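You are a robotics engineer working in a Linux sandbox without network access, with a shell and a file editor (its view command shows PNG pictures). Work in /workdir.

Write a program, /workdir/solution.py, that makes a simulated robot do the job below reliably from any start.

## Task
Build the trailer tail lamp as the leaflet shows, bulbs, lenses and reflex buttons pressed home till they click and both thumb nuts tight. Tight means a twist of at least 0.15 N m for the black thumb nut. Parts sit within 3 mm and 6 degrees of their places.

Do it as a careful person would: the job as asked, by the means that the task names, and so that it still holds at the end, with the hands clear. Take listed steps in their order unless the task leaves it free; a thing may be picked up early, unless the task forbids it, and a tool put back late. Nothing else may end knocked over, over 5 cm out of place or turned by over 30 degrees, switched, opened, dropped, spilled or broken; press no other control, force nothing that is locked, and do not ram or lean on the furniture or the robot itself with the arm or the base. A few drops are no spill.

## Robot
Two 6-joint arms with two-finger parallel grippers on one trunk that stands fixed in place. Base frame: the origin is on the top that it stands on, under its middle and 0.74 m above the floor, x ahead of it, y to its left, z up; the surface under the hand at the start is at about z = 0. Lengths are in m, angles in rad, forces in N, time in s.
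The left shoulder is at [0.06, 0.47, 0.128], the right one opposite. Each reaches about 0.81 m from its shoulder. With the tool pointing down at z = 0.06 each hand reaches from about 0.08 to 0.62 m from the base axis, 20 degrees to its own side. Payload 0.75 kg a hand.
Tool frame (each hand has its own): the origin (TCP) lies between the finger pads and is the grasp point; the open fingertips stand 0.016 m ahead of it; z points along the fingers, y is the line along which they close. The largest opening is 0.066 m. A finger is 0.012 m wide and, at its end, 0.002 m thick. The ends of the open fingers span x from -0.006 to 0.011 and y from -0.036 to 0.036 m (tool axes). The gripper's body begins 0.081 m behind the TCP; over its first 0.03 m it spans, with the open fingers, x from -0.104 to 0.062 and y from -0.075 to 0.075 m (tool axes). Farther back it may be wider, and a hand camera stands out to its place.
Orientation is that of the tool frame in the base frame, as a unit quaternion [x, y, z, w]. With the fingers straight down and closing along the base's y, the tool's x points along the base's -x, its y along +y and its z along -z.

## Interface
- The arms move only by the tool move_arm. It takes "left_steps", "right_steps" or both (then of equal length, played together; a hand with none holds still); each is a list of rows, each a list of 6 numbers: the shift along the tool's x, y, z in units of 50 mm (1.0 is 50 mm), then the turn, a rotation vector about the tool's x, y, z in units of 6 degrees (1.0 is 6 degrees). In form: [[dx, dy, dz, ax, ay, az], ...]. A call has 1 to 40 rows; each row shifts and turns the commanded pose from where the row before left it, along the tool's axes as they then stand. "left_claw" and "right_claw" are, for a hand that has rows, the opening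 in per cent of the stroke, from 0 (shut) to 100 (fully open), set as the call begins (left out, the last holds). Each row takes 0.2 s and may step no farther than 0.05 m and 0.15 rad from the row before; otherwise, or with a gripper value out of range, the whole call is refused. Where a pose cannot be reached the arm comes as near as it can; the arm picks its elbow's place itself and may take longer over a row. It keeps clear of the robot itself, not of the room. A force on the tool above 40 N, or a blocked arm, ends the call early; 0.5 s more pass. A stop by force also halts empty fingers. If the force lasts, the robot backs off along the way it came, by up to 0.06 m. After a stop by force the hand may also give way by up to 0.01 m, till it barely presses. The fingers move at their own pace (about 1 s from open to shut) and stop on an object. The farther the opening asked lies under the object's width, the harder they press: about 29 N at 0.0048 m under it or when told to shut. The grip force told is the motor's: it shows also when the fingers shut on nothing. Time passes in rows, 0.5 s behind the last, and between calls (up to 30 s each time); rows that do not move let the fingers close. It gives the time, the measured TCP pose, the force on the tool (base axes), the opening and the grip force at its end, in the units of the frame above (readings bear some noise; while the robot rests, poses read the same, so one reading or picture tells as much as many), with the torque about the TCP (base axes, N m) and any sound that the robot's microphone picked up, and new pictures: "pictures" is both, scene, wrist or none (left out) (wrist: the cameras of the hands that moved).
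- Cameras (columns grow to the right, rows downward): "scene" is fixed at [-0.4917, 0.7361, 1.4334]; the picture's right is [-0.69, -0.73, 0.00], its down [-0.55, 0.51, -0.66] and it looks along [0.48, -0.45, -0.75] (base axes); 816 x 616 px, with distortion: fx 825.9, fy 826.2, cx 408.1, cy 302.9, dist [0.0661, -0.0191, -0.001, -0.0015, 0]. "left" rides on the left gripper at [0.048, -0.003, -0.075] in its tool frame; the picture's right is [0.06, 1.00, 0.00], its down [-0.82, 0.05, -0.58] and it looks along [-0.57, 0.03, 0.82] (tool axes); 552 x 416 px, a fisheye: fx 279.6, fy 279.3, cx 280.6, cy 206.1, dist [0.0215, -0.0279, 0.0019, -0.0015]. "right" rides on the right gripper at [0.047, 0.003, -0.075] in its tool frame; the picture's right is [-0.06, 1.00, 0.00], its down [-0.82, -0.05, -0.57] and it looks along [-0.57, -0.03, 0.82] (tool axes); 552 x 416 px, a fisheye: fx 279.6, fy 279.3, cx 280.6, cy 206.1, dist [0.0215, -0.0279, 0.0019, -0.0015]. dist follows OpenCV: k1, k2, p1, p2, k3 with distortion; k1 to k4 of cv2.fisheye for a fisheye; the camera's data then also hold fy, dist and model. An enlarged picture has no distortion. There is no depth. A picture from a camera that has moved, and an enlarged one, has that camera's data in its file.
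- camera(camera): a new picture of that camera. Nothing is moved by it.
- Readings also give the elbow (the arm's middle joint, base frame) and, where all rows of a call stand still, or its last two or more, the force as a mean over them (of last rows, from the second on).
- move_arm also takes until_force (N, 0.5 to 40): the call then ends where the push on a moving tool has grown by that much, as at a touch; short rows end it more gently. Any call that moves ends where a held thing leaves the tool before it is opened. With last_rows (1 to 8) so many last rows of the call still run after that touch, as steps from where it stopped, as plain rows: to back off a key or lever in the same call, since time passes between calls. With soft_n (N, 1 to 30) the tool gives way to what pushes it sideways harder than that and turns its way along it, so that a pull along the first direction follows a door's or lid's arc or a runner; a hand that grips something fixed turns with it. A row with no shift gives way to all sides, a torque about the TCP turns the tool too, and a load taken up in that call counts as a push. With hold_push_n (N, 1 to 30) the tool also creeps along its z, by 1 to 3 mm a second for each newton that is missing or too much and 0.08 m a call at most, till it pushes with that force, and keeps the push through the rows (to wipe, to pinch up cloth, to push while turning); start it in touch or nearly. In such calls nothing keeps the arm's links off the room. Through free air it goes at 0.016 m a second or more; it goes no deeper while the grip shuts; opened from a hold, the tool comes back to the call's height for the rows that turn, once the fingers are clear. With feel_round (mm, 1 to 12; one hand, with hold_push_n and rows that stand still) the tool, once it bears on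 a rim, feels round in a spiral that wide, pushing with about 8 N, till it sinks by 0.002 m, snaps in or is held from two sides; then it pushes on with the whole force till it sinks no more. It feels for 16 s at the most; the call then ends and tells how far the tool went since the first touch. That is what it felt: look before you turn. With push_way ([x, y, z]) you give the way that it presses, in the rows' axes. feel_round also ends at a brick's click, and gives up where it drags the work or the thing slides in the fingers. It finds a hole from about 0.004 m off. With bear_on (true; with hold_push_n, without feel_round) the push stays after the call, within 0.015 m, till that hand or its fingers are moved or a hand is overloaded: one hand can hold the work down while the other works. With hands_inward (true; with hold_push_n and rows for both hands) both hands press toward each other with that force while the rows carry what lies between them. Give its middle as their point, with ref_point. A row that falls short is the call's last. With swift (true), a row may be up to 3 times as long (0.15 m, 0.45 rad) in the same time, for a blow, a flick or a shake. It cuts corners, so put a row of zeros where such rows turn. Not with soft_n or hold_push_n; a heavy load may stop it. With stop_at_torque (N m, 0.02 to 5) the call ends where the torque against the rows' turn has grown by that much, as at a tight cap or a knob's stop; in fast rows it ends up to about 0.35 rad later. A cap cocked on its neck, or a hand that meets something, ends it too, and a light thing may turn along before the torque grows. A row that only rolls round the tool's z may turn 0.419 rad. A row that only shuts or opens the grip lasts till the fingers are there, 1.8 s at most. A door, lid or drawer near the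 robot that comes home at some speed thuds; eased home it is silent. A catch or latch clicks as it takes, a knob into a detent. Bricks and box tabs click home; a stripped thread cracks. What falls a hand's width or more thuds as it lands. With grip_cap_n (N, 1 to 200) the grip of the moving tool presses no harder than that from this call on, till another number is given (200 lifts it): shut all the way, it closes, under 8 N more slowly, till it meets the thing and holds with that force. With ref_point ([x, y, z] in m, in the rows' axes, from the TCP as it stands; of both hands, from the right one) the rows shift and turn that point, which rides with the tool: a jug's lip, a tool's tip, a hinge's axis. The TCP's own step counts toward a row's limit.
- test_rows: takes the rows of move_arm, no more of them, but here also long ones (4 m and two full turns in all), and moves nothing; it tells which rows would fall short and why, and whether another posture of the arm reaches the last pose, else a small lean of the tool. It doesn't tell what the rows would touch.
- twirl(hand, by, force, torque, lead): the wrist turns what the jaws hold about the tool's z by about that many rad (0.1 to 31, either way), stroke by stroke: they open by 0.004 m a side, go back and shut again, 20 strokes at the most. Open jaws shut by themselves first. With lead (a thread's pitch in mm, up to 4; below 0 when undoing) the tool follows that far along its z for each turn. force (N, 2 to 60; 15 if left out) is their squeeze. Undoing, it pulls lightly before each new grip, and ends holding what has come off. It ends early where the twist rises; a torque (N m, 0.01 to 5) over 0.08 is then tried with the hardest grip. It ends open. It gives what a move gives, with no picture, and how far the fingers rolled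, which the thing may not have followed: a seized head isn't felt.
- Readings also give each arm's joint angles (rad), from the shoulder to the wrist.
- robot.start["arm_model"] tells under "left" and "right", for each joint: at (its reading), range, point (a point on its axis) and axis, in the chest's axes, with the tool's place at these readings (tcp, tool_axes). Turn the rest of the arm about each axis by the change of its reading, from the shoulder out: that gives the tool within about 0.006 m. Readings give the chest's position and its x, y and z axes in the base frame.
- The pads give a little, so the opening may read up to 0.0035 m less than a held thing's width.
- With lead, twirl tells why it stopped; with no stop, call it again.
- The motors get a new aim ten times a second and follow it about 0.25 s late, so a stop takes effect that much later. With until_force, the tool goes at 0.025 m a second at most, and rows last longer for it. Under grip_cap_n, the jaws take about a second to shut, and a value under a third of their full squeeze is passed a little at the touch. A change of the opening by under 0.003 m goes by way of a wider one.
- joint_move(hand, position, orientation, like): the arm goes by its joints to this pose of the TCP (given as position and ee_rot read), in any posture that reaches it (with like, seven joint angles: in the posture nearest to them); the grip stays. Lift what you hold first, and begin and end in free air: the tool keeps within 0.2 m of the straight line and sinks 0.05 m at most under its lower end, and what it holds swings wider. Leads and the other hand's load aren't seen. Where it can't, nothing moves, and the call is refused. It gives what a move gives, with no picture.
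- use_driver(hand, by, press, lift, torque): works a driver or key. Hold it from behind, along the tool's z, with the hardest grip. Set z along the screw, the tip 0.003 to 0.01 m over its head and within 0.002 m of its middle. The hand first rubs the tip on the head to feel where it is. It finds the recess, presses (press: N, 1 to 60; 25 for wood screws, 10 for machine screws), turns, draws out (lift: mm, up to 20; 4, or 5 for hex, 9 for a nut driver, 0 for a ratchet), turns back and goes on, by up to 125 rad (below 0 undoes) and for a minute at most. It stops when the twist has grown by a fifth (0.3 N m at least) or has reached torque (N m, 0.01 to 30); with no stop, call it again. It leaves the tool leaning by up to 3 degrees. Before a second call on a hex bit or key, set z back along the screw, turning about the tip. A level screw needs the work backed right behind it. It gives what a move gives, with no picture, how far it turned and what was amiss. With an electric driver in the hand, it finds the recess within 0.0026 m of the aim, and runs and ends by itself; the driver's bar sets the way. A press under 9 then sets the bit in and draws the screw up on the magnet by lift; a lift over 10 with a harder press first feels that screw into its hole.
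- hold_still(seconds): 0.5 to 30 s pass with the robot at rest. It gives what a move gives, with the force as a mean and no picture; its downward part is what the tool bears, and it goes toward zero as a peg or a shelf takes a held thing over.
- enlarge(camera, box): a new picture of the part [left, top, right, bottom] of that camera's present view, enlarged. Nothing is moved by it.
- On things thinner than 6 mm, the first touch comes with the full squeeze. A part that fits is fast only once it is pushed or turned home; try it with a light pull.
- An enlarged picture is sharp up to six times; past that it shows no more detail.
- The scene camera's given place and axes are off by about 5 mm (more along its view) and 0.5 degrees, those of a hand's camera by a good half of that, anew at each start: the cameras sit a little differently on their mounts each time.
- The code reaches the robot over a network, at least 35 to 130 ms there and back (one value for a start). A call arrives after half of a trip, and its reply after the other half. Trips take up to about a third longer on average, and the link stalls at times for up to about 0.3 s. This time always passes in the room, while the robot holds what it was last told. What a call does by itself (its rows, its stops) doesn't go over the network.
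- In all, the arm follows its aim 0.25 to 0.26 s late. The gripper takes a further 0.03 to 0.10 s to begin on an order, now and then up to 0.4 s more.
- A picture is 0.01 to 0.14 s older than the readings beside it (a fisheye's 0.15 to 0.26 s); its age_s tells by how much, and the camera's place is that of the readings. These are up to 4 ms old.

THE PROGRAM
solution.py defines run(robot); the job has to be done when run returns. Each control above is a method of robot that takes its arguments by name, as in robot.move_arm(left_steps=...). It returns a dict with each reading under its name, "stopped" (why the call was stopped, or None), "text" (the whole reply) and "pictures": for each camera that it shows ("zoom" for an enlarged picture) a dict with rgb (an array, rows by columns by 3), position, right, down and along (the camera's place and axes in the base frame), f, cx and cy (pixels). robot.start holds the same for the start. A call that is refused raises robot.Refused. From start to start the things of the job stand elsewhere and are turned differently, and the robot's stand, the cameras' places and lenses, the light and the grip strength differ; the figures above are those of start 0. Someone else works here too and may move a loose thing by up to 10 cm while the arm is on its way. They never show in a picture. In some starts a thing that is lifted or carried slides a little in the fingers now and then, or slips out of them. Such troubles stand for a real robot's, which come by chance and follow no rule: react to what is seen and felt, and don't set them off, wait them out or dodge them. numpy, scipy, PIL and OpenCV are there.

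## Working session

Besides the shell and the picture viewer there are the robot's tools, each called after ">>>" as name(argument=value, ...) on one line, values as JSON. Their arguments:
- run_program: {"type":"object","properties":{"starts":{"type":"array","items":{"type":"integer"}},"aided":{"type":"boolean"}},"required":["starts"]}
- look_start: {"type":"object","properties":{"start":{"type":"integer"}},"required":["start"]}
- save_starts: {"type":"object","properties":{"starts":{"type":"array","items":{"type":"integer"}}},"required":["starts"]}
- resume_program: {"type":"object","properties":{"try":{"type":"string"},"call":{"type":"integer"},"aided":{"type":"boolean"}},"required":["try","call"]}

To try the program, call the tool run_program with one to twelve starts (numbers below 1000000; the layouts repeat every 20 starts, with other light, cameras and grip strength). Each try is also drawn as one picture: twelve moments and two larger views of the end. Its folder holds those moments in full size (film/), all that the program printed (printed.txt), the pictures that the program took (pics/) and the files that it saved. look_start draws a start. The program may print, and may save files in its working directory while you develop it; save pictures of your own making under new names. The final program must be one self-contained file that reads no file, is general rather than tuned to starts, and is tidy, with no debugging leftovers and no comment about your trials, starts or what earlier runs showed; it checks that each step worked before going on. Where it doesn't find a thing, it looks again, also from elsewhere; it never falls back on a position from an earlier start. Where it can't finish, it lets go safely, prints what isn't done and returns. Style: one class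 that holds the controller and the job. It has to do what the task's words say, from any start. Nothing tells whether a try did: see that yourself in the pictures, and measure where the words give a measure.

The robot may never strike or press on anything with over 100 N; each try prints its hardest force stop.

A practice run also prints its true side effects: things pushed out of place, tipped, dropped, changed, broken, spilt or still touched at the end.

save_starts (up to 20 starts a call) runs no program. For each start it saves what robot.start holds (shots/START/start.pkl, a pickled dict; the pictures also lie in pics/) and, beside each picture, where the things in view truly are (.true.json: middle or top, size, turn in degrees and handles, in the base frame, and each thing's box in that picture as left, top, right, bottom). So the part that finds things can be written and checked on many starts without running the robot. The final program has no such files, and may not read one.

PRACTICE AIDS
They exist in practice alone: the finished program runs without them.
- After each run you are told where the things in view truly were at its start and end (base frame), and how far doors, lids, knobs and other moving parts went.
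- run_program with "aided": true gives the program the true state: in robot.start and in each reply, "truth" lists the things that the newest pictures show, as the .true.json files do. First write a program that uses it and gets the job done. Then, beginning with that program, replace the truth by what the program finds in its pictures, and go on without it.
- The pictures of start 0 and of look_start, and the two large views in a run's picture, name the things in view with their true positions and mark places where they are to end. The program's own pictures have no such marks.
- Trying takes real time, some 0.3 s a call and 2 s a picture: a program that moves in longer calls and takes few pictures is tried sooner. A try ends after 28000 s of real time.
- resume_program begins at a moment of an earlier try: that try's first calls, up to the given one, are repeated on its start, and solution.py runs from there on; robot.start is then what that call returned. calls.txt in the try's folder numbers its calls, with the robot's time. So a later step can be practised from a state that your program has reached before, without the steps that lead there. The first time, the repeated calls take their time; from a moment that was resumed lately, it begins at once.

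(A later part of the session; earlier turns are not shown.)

```bash
cd /workdir; cat src/65_plan.py src/70_job.py
```

```text
    # ------------------------------------------------------------------ planning

    @staticmethod
    def hand_points(gap):
        """Points on the hand in the tool frame, and the room that each wants below it."""
        fingers = np.array(FINGER[::-1], float)
        points = []
        for z in (16, 12, 7, 1, -6, -14, -22, -31, -40, -50, -62):
            x0, x1, y0, y1 = (np.interp(z, fingers[:, 0], column) for column in fingers.T[1:])
            points += itertools.product(np.linspace(x0, x1, 3), np.outer((1, -1), (y0 + 500 * gap, y1 + 500 * gap)).flat, [z])
        for x0, x1, half, z0, z1 in BODY:
            points += itertools.product((x0, x1), np.linspace(-half, half, half // 8 + 2), (z0, z1))
            points += itertools.product([(x0 + x1) / 2], np.linspace(-half, half, half // 8 + 2), [z1])
        points = np.array(points) / 1000.0
        return points, 0.0005 + 0.07 * (0.016 - points[:, 2])

    def is_clear(self, tool, relief, room):
        points = self.apply(tool, self.hand_points(OPEN)[0])
        return (points[:, 2] - room > self.height(relief, points)).all()

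    def gap_for(self, kind):
        return min(STEPS[kind].width + (0.009 if kind == "bulb" else 0.012), OPEN)

    def grips(self, kind):
        """Tool poses in a part's frame: a row for each slant and depth, a column for each bearing."""
        bearings = np.radians((90, 270) if kind == "bezel" else np.arange(0, 360, 10))
        spins = np.array([self.pose(self.turn(bearing * UP)) for bearing in bearings])
        slants, depths = np.array(list(itertools.product(np.radians(np.arange(-180, 180, 5)), (0.011, 0.0135)))).T
        rows = np.array([self.downward(STEPS[kind].hold * UP, 0.0, slant) @ self.pose(place=(-0.002, 0.0, -depth))
                         for slant, depth in zip(slants, depths)])
        return spins @ rows[:, None], (slants / 0.7) ** 2 + 4.0 * (depths > 0.012)

    def obstacles(self, things):
        """The relief widened by three margins, each with the cost of coming within it."""
        relief = self.relief(things)
        return [(self.widened(relief, margin), cost) for margin, cost in ((0.002, np.inf), (0.004, 3.0), (0.008, 1.0))]

    def options(self, arm, kind, tools, obstacles, steepest=1.0):
        """For each row of tool poses: the cost of the best one, and that pose."""
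        lean = np.arccos(np.clip(-tools[..., 2, 2], -1.0, 1.0))
        costs = np.full(lean.shape, np.inf)
        some = (lean < steepest) & (np.abs(tools[..., 2, 1]) < 0.5)
        wrist = tools[some][:, :3, 3] - 0.2 * tools[some][:, :3, 2] - self.shoulder(arm)
        stretch = np.linalg.norm(wrist + max(0.03, STEPS[kind].entry - STEPS[kind].home + 0.01) * UP, axis=1)
        radius = np.hypot(wrist[:, 0], wrist[:, 1])
        heading, roll = self.bearing(tools[some], self.shoulder(arm))
        slope = np.arcsin(self.unit(wrist)[:, 2]) - np.arccos(np.minimum(np.linalg.norm(wrist, axis=1) / 0.606, 1.0))
        forearm = np.c_[np.cos(slope) * np.cos(heading), np.cos(slope) * np.sin(heading), np.sin(slope)]
        pitch = np.arccos(np.clip((forearm * tools[some][:, :3, 2]).sum(axis=1), -1.0, 1.0))
        cost = ((lean[some] / (0.45 * steepest)) ** 2 + (tools[some][:, 2, 1] / 0.2) ** 2 + (roll / 1.3) ** 2
                + (np.maximum(stretch - 0.56, 0.0) / 0.016) ** 2 + (np.maximum(0.3 - radius, 0.0) / 0.05) ** 2)
        cost[(stretch > 0.592) | (radius < 0.14) | (np.abs(roll) > 2.6) | (pitch < 0.5) | (pitch > 1.85)] = np.inf
        costs[some] = cost
        some = np.isfinite(costs)
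        points, room = self.hand_points(self.gap_for(kind))
        points = points @ tools[some][:, :3, :3].transpose(0, 2, 1) + tools[some][:, None, :3, 3]
        costs[some] += np.max([np.where((points[..., 2] - room < self.height(relief, points)).any(axis=1), cost, 0.0)
                               for relief, cost in obstacles], axis=0)
        return costs.min(axis=1), tools[np.arange(len(tools)), costs.argmin(axis=1)]

    def best_move(self, kind, start, end, before, after, steepest=1.0):
        """The cheapest way for one arm to take a part from one pose to another."""
        grips, slanting = self.grips(kind)
        best = Record(cost=np.inf)
        for arm in self.arms:
            putting, puts = self.options(arm, kind, end @ grips, after, steepest)
            rows = np.isfinite(putting)
            picking, picks = self.options(arm, kind, start @ grips[rows], before)
            costs = picking + (putting + slanting)[rows]
            for row in np.argsort(costs)[:6]:
                if costs[row] < best.cost and all(self.solve(arm, tool) is not None for tool in (picks[row], puts[rows][row])):
                    best = Record(cost=costs[row], arm=arm, pick=picks[row], put=puts[rows][row], end=end, slot=None)
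        return best

    def seat(self, slot):
        """The pose in which a part is home in its slot, a (kind, name)."""
        step = STEPS[slot[0]]
        return self.housing.pose @ self.pose(place=(*step.places[slot[1]], step.home))

    def others(self, thing, slot=None):
        """All things but this one and those that its slot holds already."""
        return [other for other in self.things if other is not thing and not (
            slot and other.slot and STEPS[other.kind].places[other.slot[1]] == STEPS[slot[0]].places[slot[1]])]

    def direct_move(self, thing, slot):
        move = self.best_move(thing.kind, thing.pose, self.seat(slot), self.obstacles(self.others(thing)),
                              self.obstacles(self.others(thing, slot)), 0.42)
        move.thing, move.slot = thing, slot
        return move

    def free_spots(self, thing):
        """Places on the table that are level and clear enough to set a part down on."""
        relief, radius = self.relief(self.others(thing)), self.shapes[thing.kind].section[:, 0].max()
        level = (self.widened(relief, radius + 0.016) + self.widened(-relief, radius + 0.016) < 0.001) & (relief < 0.012)
        spots = self.grid(relief)
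        x, y, _ = np.moveaxis(spots - self.stand(self.arms[0])[:3, 3], -1, 0)
        good = level & (x > 0.13) & (np.hypot(x, y) > 0.16) & (np.abs(y) < 0.4) & (spots[..., 0] < BOARD[1])
        chosen = []
        for spot in spots[::4, ::4][good[::4, ::4]]:
            if not chosen or np.linalg.norm(np.array(chosen) - spot, axis=1).min() > 0.028:
                chosen.append(spot)
        return chosen

    def resting_poses(self, thing, upright):
        """Poses in which a part can be set down: on its foot, or else on its side."""
        if upright:
            return [self.pose(place=spot) for spot in self.free_spots(thing)]
        shape, poses = self.shapes[thing.kind], []
        for spot, bearing in itertools.product(self.free_spots(thing)[::4], np.radians(np.arange(0, 360, 45))):
            rotation = self.turn(bearing * UP) @ self.turn((0.0, np.pi / 2, 0.0))
            poses.append(self.pose(rotation, spot + shape.section[:, 0].max() * UP - rotation @ shape.middle))
        return poses

    def relay_move(self, thing, slot):
        """A move to a place on the table from which the part is better taken to its slot."""
        kind, obstacles = thing.kind, self.obstacles(self.others(thing))
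        grips, slanting = self.grips(kind)
        fitting = self.obstacles(self.others(thing, slot))
        picking = [self.options(arm, kind, thing.pose @ grips, obstacles)[0] + slanting for arm in self.arms]
        seating = [self.options(arm, kind, self.seat(slot) @ grips, fitting, 0.42)[0] + slanting for arm in self.arms]
        halfway = [np.where(np.abs(np.arccos(-grips[:, 0, 2, 2]) - 0.75) < 0.1, slanting, np.inf)] * 2

        def cheapest(costs, pose):
            best = np.inf
            for arm, cost in zip(self.arms, costs):
                rows = np.argsort(cost)[:10]
                rows = rows[np.isfinite(cost[rows])]
                if len(rows):
                    best = min(best, (self.options(arm, kind, pose @ grips[rows], obstacles)[0] + cost[rows]).min())
            return best

        for upright in (True, False):
            ranked = []
            for pose in self.resting_poses(thing, upright):
                there = cheapest(picking, pose)
                if np.isfinite(there):
                    onward = cheapest(seating if upright else halfway, pose)
                    if upright and thing.pose[2, 2] < 0.98:
                        onward = min(onward, 20.0 + 10.0 * np.linalg.norm(pose[:2, 3]))
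                    ranked.append((there + onward + 3.0 * np.linalg.norm(pose[:2, 3]), pose))
            for cost, pose in sorted(ranked, key=lambda entry: entry[0])[:5]:
                move = self.best_move(kind, thing.pose, pose, obstacles, obstacles)
                if np.isfinite(cost + move.cost):
                    move.cost, move.thing = cost + 5.0, thing
                    return move
        return Record(cost=np.inf)

    def plan(self, thing, slot):
        """The next move for a part: straight to its slot, or to the table for a better grip."""
        move = self.direct_move(thing, slot)
        if move.cost > 10.0 and thing.kind != "bezel":
            move = min(move, self.relay_move(thing, slot), key=lambda move: move.cost)
        return move if np.isfinite(move.cost) else None

    # ------------------------------------------------------------------ getting to know the work

    def find_housing(self, arm):
        """Ties the arm to the work frame by a first good picture of the housing."""
        places = [(0.27, 0.03), (0.35, 0.05), (0.2, 0.1), (0.27, 0.2), (0.42, 0.15)]
        places = [(x, y * self.side(arm), 0.21) for x, y in places]
        if self.other(arm).sightings:
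            places.insert(0, self.apply(np.linalg.inv(self.stand(self.other(arm))), (0.0, 0.0, 0.19)))
        self.park(self.other(arm))
        for place in places:
            arm.base = np.eye(4)
            self.calibrate(arm)
            self.swing(arm, [self.reachable(arm, self.downward(place, 0.0), 0.575)], OPEN)
            view = self.look(arm)
            score, housing = self.spot_housing(view)
            if score > 0.25:
                arm.base = np.linalg.inv(housing)
                view.camera = arm.base @ view.camera
                self.calibrate(arm)
                if self.sight_housing(view):
                    return view
        raise RuntimeError("the housing is not to be seen")

    def tour(self, arm, shift=(0.0, 0.0, 0.0)):
        """Yields whole pictures of the arm's half of the table."""
        side = self.side(arm)
        for x, y, z, yaw in SURVEY:
            tool = self.reachable(arm, self.downward(np.add((x, y * side, z), shift), np.radians(yaw) * side), 0.575)
            if self.solve(arm, tool) is not None:
                self.travel(arm, tool, OPEN)
                yield self.look(arm)

    def get_bearings(self):
        """Calibrates each arm against the housing while it surveys the table, and takes stock."""
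        views = []
        for arm in self.arms:
            self.sync(arm)
        for arm in self.arms:
            views.append(self.find_housing(arm))
            sighted = False
            for view in self.tour(arm):
                self.sight_housing(view)
                views.append(view)
                if not sighted and abs(view.camera[1, 3]) > 0.15:
                    sighted = self.sight_fingers(self.look(arm, self.apply(self.tool_at(arm), 0.005 * UP), 0.043))
        for view in views:
            view.camera = self.tool_at(view.arm, view.q) @ self.mount_of(view.arm)
        self.fit(self.leaflet, views, (0.015, 0.01, 0.005, 0.003, 0.002), self.prior((0.01, 0.01, 0.001), (1e-4, 1e-4, 0.04)))
        self.take_stock(views)
        self.search()

    def missing(self):
        """The sorts of which fewer are known than the lamp needs."""
        known = [(thing.kind, thing.colour) for thing in self.things]
        return [sort for sort, count in {**SORTS, ("bezel", None): 1}.items() if known.count(sort) < count]

    def take_stock(self, views, thorough=False):
        """Adds what these views show; while a part is missing, doubtful places get a closer look."""
        if ("bezel", None) in self.missing():
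            self.things += filter(None, [self.find_bezel(views)])
        clutter = self.relief(self.things, 0.0) if thorough else self.clutter(self.things)
        for guess in self.find_parts(views, clutter)[:8 if thorough else 4]:
            sorts, point = [sort for sort in self.missing() if sort in SORTS], self.middle_of(guess)
            if sorts and not any(self.covers(thing, point) for thing in self.things):
                thing = self.inspect(self.nearest_arm(point), point, sorts, 0.014)
                if thing and not any(self.covers(other, self.middle_of(thing)) for other in self.things):
                    self.things.append(thing)

    def nearest_arm(self, point):
        return min(self.arms, key=lambda arm: np.linalg.norm(point - self.shoulder(arm)))

    def outlooks(self, arm, point, back, turns):
        """For each turn from the arm's heading that is clear: a pose from which to look at a point."""
        way, relief, found = point - self.shoulder(arm), self.widened(self.relief(self.things), 0.02), {}
        for turn in turns:
            yaw = np.arctan2(way[1], way[0]) + turn
            place = (point[0] - back * np.cos(yaw), point[1] - back * np.sin(yaw), TRAVEL)
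            tool = self.reachable(arm, self.downward(place, yaw), 0.575)
            if self.is_clear(tool, relief, 0.02) and self.solve(arm, tool) is not None:
                found[turn] = tool
        return found

    def views_of(self, arm, point, radius):
        """Two pictures of a point from different sides; enlarged ones if a radius is given."""
        tools = self.outlooks(arm, point, 0.06, (-1.4, -0.7, 0.0, 0.7, 1.4))
        turns = min(itertools.combinations(tools, 2), default=tools,
                    key=lambda pair: 3 * abs(pair[1] - pair[0] - 1.4) + abs(sum(pair)))
        views = []
        for turn in turns:
            self.travel(arm, tools[turn], OPEN)
            views.append(self.look(arm, point, radius) if radius else self.look(arm))
        return views

    def inspect(self, arm, point, sorts, spread):
        """The part of one of these sorts that a close look shows near a point, or None."""
        views = self.views_of(arm, point, 0.045)
        thing = self.identify(point, views, sorts, spread, 8) if views else None
        return thing if thing and thing.score > 0.58 else None

    def measure(self, arm, thing):
        """Measures a loose part anew from close by. Tells whether it is still there."""
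        if thing.kind == "bezel":
            views = self.views_of(arm, thing.pose[:3, 3], None)
            self.fit(thing, views, (0.004, 0.002, 0.001, 0.001), self.prior([0.004] * 3, [0.03] * 3))
            return thing.score > 0.5
        found = self.inspect(arm, self.middle_of(thing), [(thing.kind, thing.colour)], 0.012)
        if found:
            thing.pose = found.pose
        return bool(found)

    def forget(self, thing):
        """Strikes a thing that is no longer where it was from the list."""
        self.things = [other for other in self.things if other is not thing]
        self.whereabouts[thing.kind, thing.colour] = self.middle_of(thing)

    def search(self):
        """Looks for missing parts: round the places where they were last, then all over the table."""
        while self.whereabouts:
            sort, point = self.whereabouts.popitem()
            if sort in self.missing():
                point, views = point * (1, 1, 0), []
                arm = self.nearest_arm(point)
                for back, turns in ((0.09, (-1.2, 0.0, 1.2)), (0.0, (0.6, -0.6)), (-0.06, (0.0,))):
                    for tool in self.outlooks(arm, point, back, turns).values():
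                        self.travel(arm, self.shifted(tool, 0.025 * UP), OPEN)
                        views.append(self.look(arm))
                if views:
                    self.take_stock(views)
        for thorough, shift in ((False, (-0.03, 0.0, 0.01)), (True, (0.0, 0.03, 0.015)), (True, (-0.05, -0.03, 0.02))):
            if self.missing():
                self.take_stock([view for arm in self.arms for view in self.tour(arm, shift)], thorough)

    def vantages(self, arm, tool):
        """Poses near one over the housing, first those from which it is best measured past the hand."""
        view = Record(**{**vars(arm.lens), "opening": self.opening(arm),
                         "camera": self.tool_at(arm) @ self.mount_of(arm)})
        self.mask_fingers(view)
        self.blank_out(view, filter(None, [arm.held]))
        free, ranked = view.free, []
        seated = [thing for thing in self.things if thing.slot]
        relief = self.widened(self.relief([thing for thing in self.things if thing is not arm.held]), 0.02)
        for x, y in itertools.product((-0.09, -0.05, -0.01, 0.03), (-0.06, 0.0, 0.06)):
            shift = tool[:3, :3] @ (x, y, 0.0) * (1, 1, 0) + (TRAVEL - tool[2, 3]) * UP
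            vantage = self.reachable(arm, self.shifted(tool, shift))
            if not self.is_clear(vantage, relief, 0.015) or self.solve(arm, vantage) is None:
                continue
            view.camera, view.free = vantage @ self.mount_of(arm), free
            self.blank_out(view, seated)
            outline = self.outline_of("housing", self.housing.pose, view.camera[:3, 3])
            seen = self.sample(view.free, self.project(view, outline.points)[None])[0] > 0.99
            points, normals = outline.points[seen], np.cross(outline.tangents[seen], UP)
            slopes = np.c_[normals[:, :2], np.cross(points - tool[:3, 3], normals)[:, 2] / 0.1]
            slopes *= 0.18 / np.linalg.norm(points - view.camera[:3, 3], axis=1, keepdims=True)
            blur = np.trace(np.linalg.inv(slopes.T @ slopes + 0.1 * np.eye(3)))
            ranked.append((blur + 2.0 * np.linalg.norm((vantage - tool)[:2, 3]), vantage))
        return [vantage for _, vantage in sorted(ranked, key=lambda entry: entry[0])]

    def sight_lamp(self, arm, tool):
        """Measures where the housing stands, from near a pose over it; the housing is loose."""
        for attempt, vantage in enumerate(self.vantages(arm, tool)[:4]):
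            self.travel(arm, self.shifted(vantage, 0.02 * attempt * UP))
            view = self.look(arm)
            self.blank_out(view, filter(None, [arm.held]))
            first = self.housing.pose if attempt < 2 else self.spot_housing(view)[1]
            self.blank_out(view, [thing for thing in self.things if attempt < 2])
            level = self.pose(self.turn(np.arctan2(first[1, 0], first[0, 0]) * UP), first[:3, 3] * (1, 1, 0))
            reaches = (0.012, 0.008) * (attempt > 0) + (0.005, 0.003, 0.002, 0.001, 0.001)
            housing = self.fit(Record(kind="housing", pose=level), [view], reaches,
                               self.prior((0.005, 0.005, 0.0005), (0.001, 0.001, 0.04)))
            if housing.score > 0.6:
                for thing in self.things:
                    if thing.slot:
                        thing.pose = housing.pose @ np.linalg.inv(self.housing.pose) @ thing.pose
                self.housing = housing
                return
        raise RuntimeError("the housing is not to be seen")
```

```bash
cd /workdir; cat src/80_act.py src/90_tail.py; cat dev/tracer.py dev/harness.py exp/w.py exp/r.py
```

```text
    # ------------------------------------------------------------------ handling parts

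    def lower(self, arm, tool, heights, way=UP):
        """Glides toward a pose by these stages, unless it is held up. Returns the height it is left at."""
        for height in heights:
            self.glide(arm, self.shifted(tool, height * way))
            left = self.difference(self.tool_at(arm), tool)[:3] @ way
            if left - height > 0.0042 and height < 0.03:
                break
        return left

    def check_hold(self, arm):
        """Makes sure that a part that the arm carries is still between its fingers."""
        thing = arm.held
        if thing:
            thing.pose = self.tool_at(arm) @ arm.grip
            if self.opening(arm) < 0.4 * STEPS[thing.kind].width:
                arm.held = None
                self.forget(thing)
                raise RuntimeError(f"the {thing.kind} has slipped out of the fingers")

    def check_grip(self, arm):
        """Measures how a held part lies between the fingers."""
        self.check_hold(arm)
        thing, tool = arm.held, self.tool_at(arm)
        view = self.look_at(arm, thing, 0.015 + 0.7 * STEPS[thing.kind].width)
        turns = (0.01, 0.05, 0.03) if thing.kind == "bezel" else (0.01, 0.1, 0.01)
        prior = self.prior((0.002, 0.0003, 0.002), turns, tool[:3, :3])
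        fits = [self.fit(self.twin(thing, slide * tool[:3, 2]), [view], WIDTHS, prior)
                for slide in (0.0, 0.004, -0.004, 0.008)]
        best = max(fits, key=lambda fit: fit.edges + 0.03 * (fit is fits[0]))
        if best.edges > 0.55:
            thing.pose, arm.grip = best.pose, np.linalg.inv(tool) @ best.pose

    def check_seat(self, arm, thing):
        """Tells whether a part that the hand has just left is seen to be home."""
        view = self.look_at(arm, thing, 0.04)
        self.blank_out(view, [other for other in self.things if other.kind == "lens" and other is not thing])
        prior = self.prior((0.001, 0.001, 0.003), [0.06] * 3)
        fits = [self.fit(self.twin(thing, rise * UP), [view], WIDTHS, prior) for rise in (0.0, 0.007, 0.014)]
        best = max(fits, key=lambda fit: fit.edges + 0.05 * (fit is fits[0]))
        return best.edges > 0.3 and abs(best.pose[2, 3] - thing.pose[2, 3]) < 0.005 and best.pose[2, 2] > 0.985

    def pick(self, move):
        """Takes a part up, after a last look from just above it."""
        arm, thing, step = move.arm, move.thing, STEPS[move.thing.kind]
        way = self.unit(UP - move.pick[2, 1] * move.pick[:3, 1])
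        self.travel(arm, self.shifted(move.pick, 0.07 * way), self.gap_for(thing.kind))
        self.lower(arm, move.pick, (0.047, 0.037), way)
        grip = np.linalg.inv(move.pick) @ thing.pose
        self.fit(thing, [self.look_at(arm, thing, 0.04)], WIDTHS, self.prior((0.002, 0.002, 0.0007), [0.015] * 3))
        if thing.score < 0.45:
            self.forget(thing)
            raise RuntimeError(f"the {thing.kind} is no longer where it was")
        tool = thing.pose @ np.linalg.inv(grip)
        height = self.lower(arm, tool, (0.022, 0.009, 0.0), way)
        if height > 0.002:
            height = self.lower(arm, tool, (-0.0005,), way)
        if height < 0.004:
            self.set_fingers(arm, 0.0, 6)
        if abs(self.opening(arm) - step.width + 0.001) > 0.003 or height >= 0.004:
            self.let_go(arm, thing.kind, way)
            raise RuntimeError(f"the fingers have missed the {thing.kind}")
        grip = np.linalg.inv(self.tool_at(arm)) @ thing.pose
        squared = self.turn((np.arcsin(grip[1, 2]) * self.unit(np.cross((0, 1, 0), grip[:3, 2])))) @ grip[:3, :3]
        pads = self.apply(grip, step.hold * UP) * (1, 0, 1)
        arm.held, arm.grip = thing, self.pose(squared, pads - step.hold * squared[:, 2])
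        arm.way_back = Record(arm=arm, put=tool, end=thing.pose)
        self.glide(arm, self.shifted(self.tool_at(arm), 0.045 * way), 0.012)
        self.check_hold(arm)

    def let_go(self, arm, kind, way=UP):
        """Takes the load off the hand, opens it and draws it up."""
        self.glide(arm, self.tool_at(arm))
        self.set_fingers(arm, self.gap_for(kind), 3)
        arm.held = None
        self.glide(arm, self.shifted(self.tool_at(arm), 0.04 * way), 0.01)

    def aligned(self, arm, tool, end):
        """The tool pose nearest to this one that brings the held part to an end pose."""
        part = (tool @ arm.grip)[:3, :3]
        across = np.cross(part[:, 2], end[:3, 2])
        part = self.turn(np.arctan2(np.linalg.norm(across), part[:, 2] @ end[:3, 2]) * self.unit(across)) @ part
        if arm.held.kind == "bezel":
            part = end[:3, :3] @ self.turn(np.pi * (part[:, 0] @ end[:3, 0] < 0) * UP)
        return self.pose(part, end[:3, 3]) @ np.linalg.inv(arm.grip)

    def set_down(self, move):
        """Stands or lays the held part on the table."""
        arm, thing = move.arm, move.arm.held
        self.travel(arm, self.shifted(move.put, 0.07 * UP))
        self.check_grip(arm)
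        tool = self.aligned(arm, move.put, move.end)
        self.lower(arm, tool, (0.04, 0.02, 0.007, -0.0015))
        self.check_hold(arm)
        self.let_go(arm, thing.kind)

    def press(self, arm, tool, depths):
        """Pushes down past a pose, deeper and deeper, till a click is heard."""
        for depth in depths:
            if self.clicks > 0 or self.reply[arm.name + "_wrist_force"][2] > 30.0:
                break
            self.glide(arm, self.shifted(tool, -depth * UP), 0.003)

    def push_home(self, thing):
        """Presses a part that sits in its slot with the tips of the shut fingers. Tells whether it clicked."""
        arm, rotation = thing.move.arm, thing.move.put[:3, :3]
        self.sight_lamp(arm, thing.move.put)
        top = self.apply(thing.pose, 2 * self.shapes[thing.kind].middle)
        tips = [rotation @ (x, 0.0, 0.016) for x in (-0.0017, 0.0085)]
        tool = self.pose(rotation, top - np.mean(tips, axis=0) + abs(tips[0][2] - tips[1][2]) / 2 * UP)
        self.set_fingers(arm, 0.0, 5)
        self.clicks = 0
        self.lower(arm, tool, (0.035, 0.018, 0.008, 0.0))
        self.press(arm, tool, np.arange(0.003, 0.017, 0.0025))
        self.glide(arm, self.shifted(tool, 0.03 * UP))
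        return self.clicks > 0

    def insert(self, move):
        """Brings the held part into its slot and home."""
        arm, thing, step = move.arm, move.thing, STEPS[move.thing.kind]
        entry = step.entry - step.home
        above = [height for height in (entry + 0.026, entry + 0.013, entry + 0.004) if height < 0.09 - step.home]
        for aside in np.vstack([np.zeros((2, 3)), self.circle(0.0012, 0.0, 4)]):
            self.sight_lamp(arm, move.put)
            self.check_grip(arm)
            tool = self.shifted(self.aligned(arm, move.put, self.seat(move.slot)), aside)
            if tool[:3, 2] @ move.put[:3, 2] < 0.95 or self.solve(arm, tool) is None:
                raise RuntimeError(f"the {thing.kind} sits badly between the fingers")
            self.glide(arm, self.shifted(tool, (0.092 - step.home) * UP), 0.02)
            self.clicks *= not step.clicks
            height = self.lower(arm, tool, above + list(np.arange(entry - 0.005, 0.001, -0.006)) + [-0.002])
            self.check_hold(arm)
            if height < 0.0035 or self.clicks > 0:
                break
            self.glide(arm, self.shifted(tool, (entry + 0.025) * UP))
        else:
            raise RuntimeError(f"the {thing.kind} does not go in")
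        if step.clicks:
            self.press(arm, tool, (0.004, 0.006, 0.008))
        self.let_go(arm, thing.kind)
        thing.slot, thing.pose, thing.move = move.slot, self.seat(move.slot), move
        thing.done, thing.snug, thing.turned = False, False, 0.0
        seen = self.check_seat(arm, thing)
        if not (self.clicks > 0 or (seen and (not step.clicks or self.push_home(thing)))):
            thing.slot = None
            raise RuntimeError(f"the {thing.kind} has not gone home")
        thing.done, self.clicks = thing.kind != "nut", min(self.clicks, 0)

    # ------------------------------------------------------------------ the thumb nuts

    def rolled(self, tool, angles):
        return [tool @ self.pose(self.turn(angle * UP)) for angle in angles]

    def reach_nut(self, nut):
        """Puts open fingers round a nut on its stud. Returns the arm and the pose at which a stroke begins."""
        arm = self.nearest_arm(nut.pose[:3, 3])

        def over_nut():
            yaw = np.arctan2(*self.housing.pose[1::-1, 0]) - np.sign(STUDS[nut.slot[1]][1]) * np.pi / 2
            return self.downward(self.apply(self.housing.pose, (*STUDS[nut.slot[1]], 0.064)), yaw + STROKE / 2)

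        self.sight_lamp(arm, over_nut())
        tool = over_nut()
        self.glide(arm, self.shifted(tool, 0.055 * UP), 0.02, self.gap_for("nut"))
        if self.solve(arm, tool) is None or self.lower(arm, tool, (0.035, 0.02, 0.008, 0.0)) > 0.004:
            self.let_go(arm, "nut")
            raise RuntimeError("the fingers do not get round the nut")
        return arm, tool

    def stroke(self, arm, tool, rows=8, squeeze=200, push=False):
        """Turns a nut on by a stroke, or till the fingers slip, and takes them back. Returns the twist."""
        if np.abs(self.difference(self.tool_at(arm), tool)[:3]).max() > 0.0022:
            self.glide(arm, tool)
        start = rest = self.resting_aim(arm, self.solve(arm, tool))
        if push:
            self.set_fingers(arm, 0.0, 3)
            self.glide(arm, self.shifted(tool, -0.0015 * UP))
            start = arm.aim
        angles = np.r_[np.zeros(2 if squeeze == 200 else 7), np.linspace(0.0, STROKE, rows + 1), STROKE]
        whole = self.play(arm, self.rolled(start, angles), 0.0, grip_cap_n=squeeze)
        twist = self.reply[arm.name + "_torque"][2]
        whole &= abs(self.opening(arm) - STEPS["nut"].width) < 0.004
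        angles = np.r_[STROKE, np.linspace(STROKE, 0.0, 5)]
        if not (whole and self.play(arm, self.rolled(rest, angles), STEPS["nut"].width + 0.006, grip_cap_n=200)):
            self.play(arm, [arm.aim], grip_cap_n=200)
            self.let_go(arm, "nut")
            raise RuntimeError("the fingers have lost the nut")
        return twist

    def run_down(self, nut):
        """Runs a nut down to the bezel, the last way with so light a grip that it clamps nothing yet."""
        arm, tool = self.reach_nut(nut)
        while nut.turned < FREE_TURN + 5.0:
            twist = self.stroke(arm, tool, squeeze=200 if nut.turned < FREE_TURN else 7, push=nut.turned < 2.0)
            nut.turned += STROKE
            if twist > 0.15:
                break
        nut.snug = True
        self.let_go(arm, "nut")

    def tighten(self, nut):
        """Turns a nut on with the hardest grip till the fingers slip on it, stroke after stroke."""
        arm, tool = self.reach_nut(nut)
        twists = [0.0] * 4
        while not nut.done and len(twists) < 16:
            twists.append(self.stroke(arm, tool, 30 if twists[-1] > 0.1 else 12))
            nut.done = min(twists[-2:]) > 0.23 or (min(twists[-4:]) > 0.11 and np.mean(twists[-4:]) > 0.16)
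        self.let_go(arm, "nut")
        if not nut.done:
            nut.snug, nut.turned = False, 0.0
            raise RuntimeError("the nut does not get tight")

    def fasten(self, nuts):
        """Tightens the nuts in turn, and presses a lens home again if one was heard to come loose."""
        for nut in sorted(nuts, key=lambda nut: self.nearest_arm(nut.pose[:3, 3]).parked):
            self.tighten(nut)
        if self.clicks < 0:
            any(self.push_home(thing) for thing in self.things if thing.kind == "lens")
            self.clicks = 0

    # ------------------------------------------------------------------ the job

    def open_slots(self):
        """The slots that are not done yet, in the leaflet's order."""
        done = [thing.slot for thing in self.things if thing.slot and thing.done]
        return [(kind, name) for kind, step in STEPS.items() for name in step.places if (kind, name) not in done]

    def next_move(self, slots):
        """The best move toward filling one of these slots."""
        pairs = [(thing, slot) for thing in self.things for slot in slots if thing.kind == slot[0] and not thing.slot
                 and (thing.colour == slot[1] or thing.kind not in ("bulb", "lens"))]
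        pairs.sort(key=lambda pair: (min(self.direct_move(*pair).cost, 10.0),
                                     np.linalg.norm(pair[0].pose[:3, 3] - self.seat(pair[1])[:3, 3])))
        for thing, slot in pairs:
            if not self.measure(self.nearest_arm(thing.pose[:3, 3]), thing):
                self.forget(thing)
                raise RuntimeError(f"the {thing.kind} is no longer where it was")
            move = self.plan(thing, slot)
            if move:
                return move
        raise RuntimeError(f"no {slots[0][0]} can be taken")

    def advance(self):
        """Does the next thing that the job needs."""
        kind = self.open_slots()[0][0]
        slots = [slot for slot in self.open_slots() if slot[0] == kind]
        begun = [thing for thing in self.things if thing.slot in slots]
        for thing in begun:
            if kind != "nut":
                thing.slot = None
            elif not thing.snug:
                return self.run_down(thing)
        slots = [slot for slot in slots if slot not in [thing.slot for thing in begun]]
        if not slots:
            return self.fasten(begun)
        if self.whereabouts or kind in dict(self.missing()):
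            self.search()
        move = self.next_move(slots)
        self.pick(move)
        if move.slot:
            self.insert(move)
        else:
            self.set_down(move)

    def empty_hands(self):
        """Puts what a hand still holds back where it was taken."""
        for arm in self.arms:
            if arm.held:
                self.set_down(arm.way_back)

    def attempt(self, action):
        """Tells whether an action went through; if not, prints what stopped it."""
        try:
            action()
        except (RuntimeError, self.robot.Refused) as trouble:
            print(f"Trouble: {trouble}.")
            return False
        return True

    def run(self):
        troubles = 0
        if self.attempt(self.get_bearings):
            for _ in range(80):
                if not self.open_slots() or troubles > 12:
                    break
                troubles += not (self.attempt(self.empty_hands) and self.attempt(self.advance))
        self.attempt(self.empty_hands)
        for arm in self.arms:
            if not arm.parked:
                self.attempt(lambda: self.park(arm))
        left = ", ".join(f"{name} {kind}" for kind, name in self.open_slots())
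        print(f"Not done: {left}." if left else "The lamp is built.")


def run(robot):
    LampBuilder(robot).run()
"dev wrapper: prints what the builder does, and saves checkpoints"
import sys,time,pickle,os
import numpy as np
from types import SimpleNamespace as Record
from harness import *
def fmt(v): return '['+' '.join('%.1f'%x for x in v)+']'
LOG=[None]
def traced(cls):
    class T(cls):
        def n(s): return s.n0+len(s.robot.calls)
        def say(s,*a): print(s.n(),*a,file=LOG[0],flush=True)
        def nm(s,t): return '%s/%s'%(t.kind,t.colour)
        def where(s,t): return fmt(s.middle_of(t)*1000)+' t%.0f'%np.degrees(np.arccos(np.clip(t.pose[2,2],-1,1)))
        def checkpoint(s):
            d={k:v for k,v in s.__dict__.items() if k not in('robot','shapes','get_bearings','checkpoint')}
            for a in s.arms: a.lens=Record(arm=a,focus=a.lens.focus,middle=a.lens.middle,dist=a.lens.dist,rgb=np.zeros(a.lens.rgb.shape[:2]+(0,)))
            pickle.dump((s.robot.start['arm_model'],d),open('ck%d.pkl'%s.n(),'wb'))
        def advance(s):
            s.checkpoint(); s.say('== advance',s.open_slots()[0],'t=%.0f'%s.reply['time_s'],'real %.0f'%(time.time()-s.t0)); return super().advance()
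        def call(s,c,**k):
            r=super().call(c,**k)
            if r.get('heard'): s.say('  HEARD',r['heard'])
            if r.get('stopped'): s.say('  STOPPED',r['stopped'][:150])
            if c=='move_arm' and 'out of reach' in r['text']: s.say('  SHORT',[l for l in r['text'].split('\n') if 'out of reach' in l][0][:200])
            return r
        def take_stock(s,views,*a):
            n=list(s.things); super().take_stock(views,*a)
            s.say('stock',len(views),'views;',', '.join('%s %s %.2f'%(s.nm(t),s.where(t),t.score) for t in s.things if not any(t is u for u in n)),'; missing',s.missing())
        def identify(s,*a):
            s.last=super().identify(*a); return s.last
        def inspect(s,arm,p,sorts,spread):
            r=super().inspect(arm,p,sorts,spread); t=s.last; s.say('  inspect',arm.name,fmt(p*1000),'->',s.nm(t),s.where(t),'%.2f'%t.score,'' if r else 'REJECTED'); return r
        def plan(s,t,slot):
            m=super().plan(t,slot)
            if m is None: s.say('  NO PLAN',s.nm(t),slot); return m
            f=lambda T:'lean %.0f roll %.0f str %.3f'%(np.degrees(np.arccos(-T[2,2])),np.degrees(s.bearing(T,s.shoulder(m.arm))[1]),s.stretch(m.arm,T))
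            s.say('  plan',s.nm(t),slot[1],m.arm.name,'%.1f'%m.cost,f(m.pick),'->','SEAT' if m.slot else 'spot '+fmt(m.end[:3,3]*1000)+' t%.0f'%np.degrees(np.arccos(m.end[2,2])),f(m.put)); return m
        def pick(s,m):
            p=s.middle_of(m.thing); s.picking=(m.thing,p)
            super().pick(m); s.say('  picked, opening',s.opening(m.arm))
        def lower(s,arm,tool,heights,*a,**k):
            if getattr(s,'picking',None) and heights[0]<0.03:
                t,p=s.picking; s.picking=None; s.say('  last look',fmt((s.middle_of(t)-p)*1000),'%.2f'%t.score)
            s.stages=[]; s.goal=tool
            try: r=super().lower(arm,tool,heights,*a,**k)
            finally: st,s.stages=s.stages,None
            s.say('  lower',' '.join(st)); return r
        def press(s,arm,tool,depths):
            s.stages=[]; s.goal=tool
            r=super().press(arm,tool,depths); st,s.stages=s.stages,None
            if st: s.say('  press',' '.join(st),s.clicks)
            return r
        def glide(s,arm,tool,*a,**k):
            r=super().glide(arm,tool,*a,**k)
            if getattr(s,'stages',None) is not None:
                d=s.difference(s.tool_at(arm),s.goal)*1000; s.stages.append('%.0f:(%.1f %.1f %.1f F%.0f)'%((tool[2,3]-s.goal[2,3])*1000,*d[:3],s.reply[arm.name+'_wrist_force'][2]))
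            return r
        def fit(s,*a):
            r=super().fit(*a); s.fits=getattr(s,'fits',[])[-5:]+[r]; return r
        def check_grip(s,arm):
            g=arm.grip; super().check_grip(arm); h=np.array([0,0,STEPS[arm.held.kind].hold])
            s.say('  grip',fmt(s.apply(g,h)*1000),'moved',fmt((s.apply(arm.grip,h)-s.apply(g,h))*1000),fmt(np.degrees(s.difference(arm.grip,g)[3:])),' '.join('%.2f'%f.edges for f in s.fits[-4:]))
        def sight_lamp(s,arm,tool):
            n=s.n(); super().sight_lamp(arm,tool); d=s.difference(s.housing.pose,np.eye(4)); s.say('  lamp',fmt(d[:3]*1000),'yaw %.2f'%np.degrees(d[5]),'%.2f'%s.housing.score,'from',fmt((s.tool_at(arm)-tool)[:2,3]*1000),'calls',s.n()-n)
        def stroke(s,arm,tool,*a,**k):
            n=s.n(); r=super().stroke(arm,tool,*a,**k)
            s.say('  stroke',a,k.get('squeeze',''),'T %.2f'%r,fmt((s.tool_at(arm)-tool)[:3,3]*1000),s.n()-n,s.tr('nut')); return r
        def tr(s,name):
            L=s.reply.get('truth') or []; L=L['things'] if isinstance(L,dict) else L
            return ' '.join('%.0f/%.0f'%(t['yaw'],t['foot_top_z'][0]*1000) for t in L if name in t['name'] and t['centre'][2]>0.04)
        def check_seat(s,arm,t):
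            r=super().check_seat(arm,t)
            s.say('  seat',s.nm(t),r,' | '.join('%.2f %s t%.0f'%(f.edges,fmt((f.pose-t.pose)[:3,3]*1000),np.degrees(np.arccos(min(1,f.pose[2,2])))) for f in s.fits[-3:])); return r
        def attempt(s,action):
            def f():
                try: action()
                except Exception as e: s.say('  TROUBLE',repr(e)); s.stages=None; raise
            return super().attempt(f)
    global STEPS
    STEPS=cls.run.__globals__['STEPS']
    return T
def start(cls,robot,resume=None):
    T=traced(cls); LOG[0]=open('trace.txt','w')
    if resume is None:
        b=T(Rec(robot)); b.n0=0
    else:
        run,n=resume; model,d=pickle.load(open(f'/workdir/runs/{run}/ck{n}.pkl','rb'))
        b=T(Record(start=pickle.load(open(f'/workdir/runs/{run}/start.pkl','rb')))); st=b.robot.start
        b.__dict__.update(d); b.__dict__.setdefault('clicks',0); [setattr(a.lens,'arm',a) for a in b.arms]; b.robot=Rec(robot); b.robot.start=st; b.n0=n; b.get_bearings=lambda:None
        b.checkpoint=lambda:None if b.n()==n else T.checkpoint(b)
    pickle.dump(b.robot.start,open('start.pkl','wb'))
    b.t0=time.time(); return b
import sys,time,pickle,copy,os
import numpy as np, cv2
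cv2.setNumThreads(1)
np.set_printoptions(linewidth=200,suppress=True,precision=2)
class Rec:
    "records every call and reply, so that a try can be replayed offline"
    def __init__(s,robot): s.r=robot; s.start=robot.start; s.Refused=robot.Refused; s.calls=[]; s.f=open('calls.pkl','wb'); pickle.dump(robot.start,s.f)
    def __getattr__(s,name):
        def call(**kw):
            try: r=getattr(s.r,name)(**kw)
            except s.Refused as e:
                pickle.dump((name,kw,str(e)),s.f); s.calls.append(name); raise
            k=dict(r); k['pictures']={a:{**p,'rgb':cv2.imencode('.png',p['rgb'])[1]} for a,p in (r.get('pictures') or {}).items()}
            pickle.dump((name,kw,k),s.f); s.f.flush(); s.calls.append(name); return r
        return call
class Done(BaseException): pass
class Replay:
    class Refused(Exception): pass
    def __init__(s,run,stop=None): s.f=open(run+'/calls.pkl','rb'); s.start=pickle.load(s.f); s.calls=[]; s.stop=stop
    def next(s):
        if s.stop is not None and len(s.calls)>=s.stop: raise Done
        try: n,kw,r=pickle.load(s.f)
        except EOFError: raise Done
        s.calls.append(n)
        if not isinstance(r,str):
            for p in r['pictures'].values(): p['rgb']=cv2.imdecode(p['rgb'],1)
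        return n,kw,r
    def __getattr__(s,name):
        def call(**kw):
            n,k,r=s.next()
            if n!=name: print('replay diverged at',len(s.calls),n,name); raise Done
            if isinstance(r,str): raise s.Refused(r)
            return r
        return call
import json
def save(b,tag=''):
    "the builder's state, named by the count of calls so far"
    r=b.robot; n=getattr(b,'n0',0)+len(r.calls); d={k:v for k,v in b.__dict__.items() if k!='robot' and not callable(v)}
    pickle.dump(d,open(f'ck{n}.pkl','wb')); print('checkpoint',n,tag)
def restore(cls,robot,run,n):
    b=cls.__new__(cls); b.__dict__.update(pickle.load(open(f'/workdir/runs/{run}/ck{n}.pkl','rb'))); b.robot=Rec(robot); b.n0=n; return b
def truth(s=None):
    if s is None: s=os.getcwd()
    if isinstance(s,str): s=int(s.rstrip('/').split('start')[-1].split('_')[0])
    s%=20
    d=json.load(open(f'/workdir/shots/{s}/pics/000_scene.true.json'))['things']
    for c in ('left','right'):
        for t in json.load(open(f'/workdir/shots/{s}/pics/000_{c}.true.json'))['things']:
            if not any(t['centre']==u['centre'] for u in d): d.append(t)
    H=np.array([t['centre'] for t in d if 'housing' in t['name']][0])*[1,1,0]
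    for t in d: t['c']=np.array(t['centre'])-H
    return d
def run(robot):
    import tracer; tracer.start(LampBuilder,robot).run()
def run(robot):
    import tracer; tracer.start(LampBuilder,robot,('025_start0',439)).run()
```

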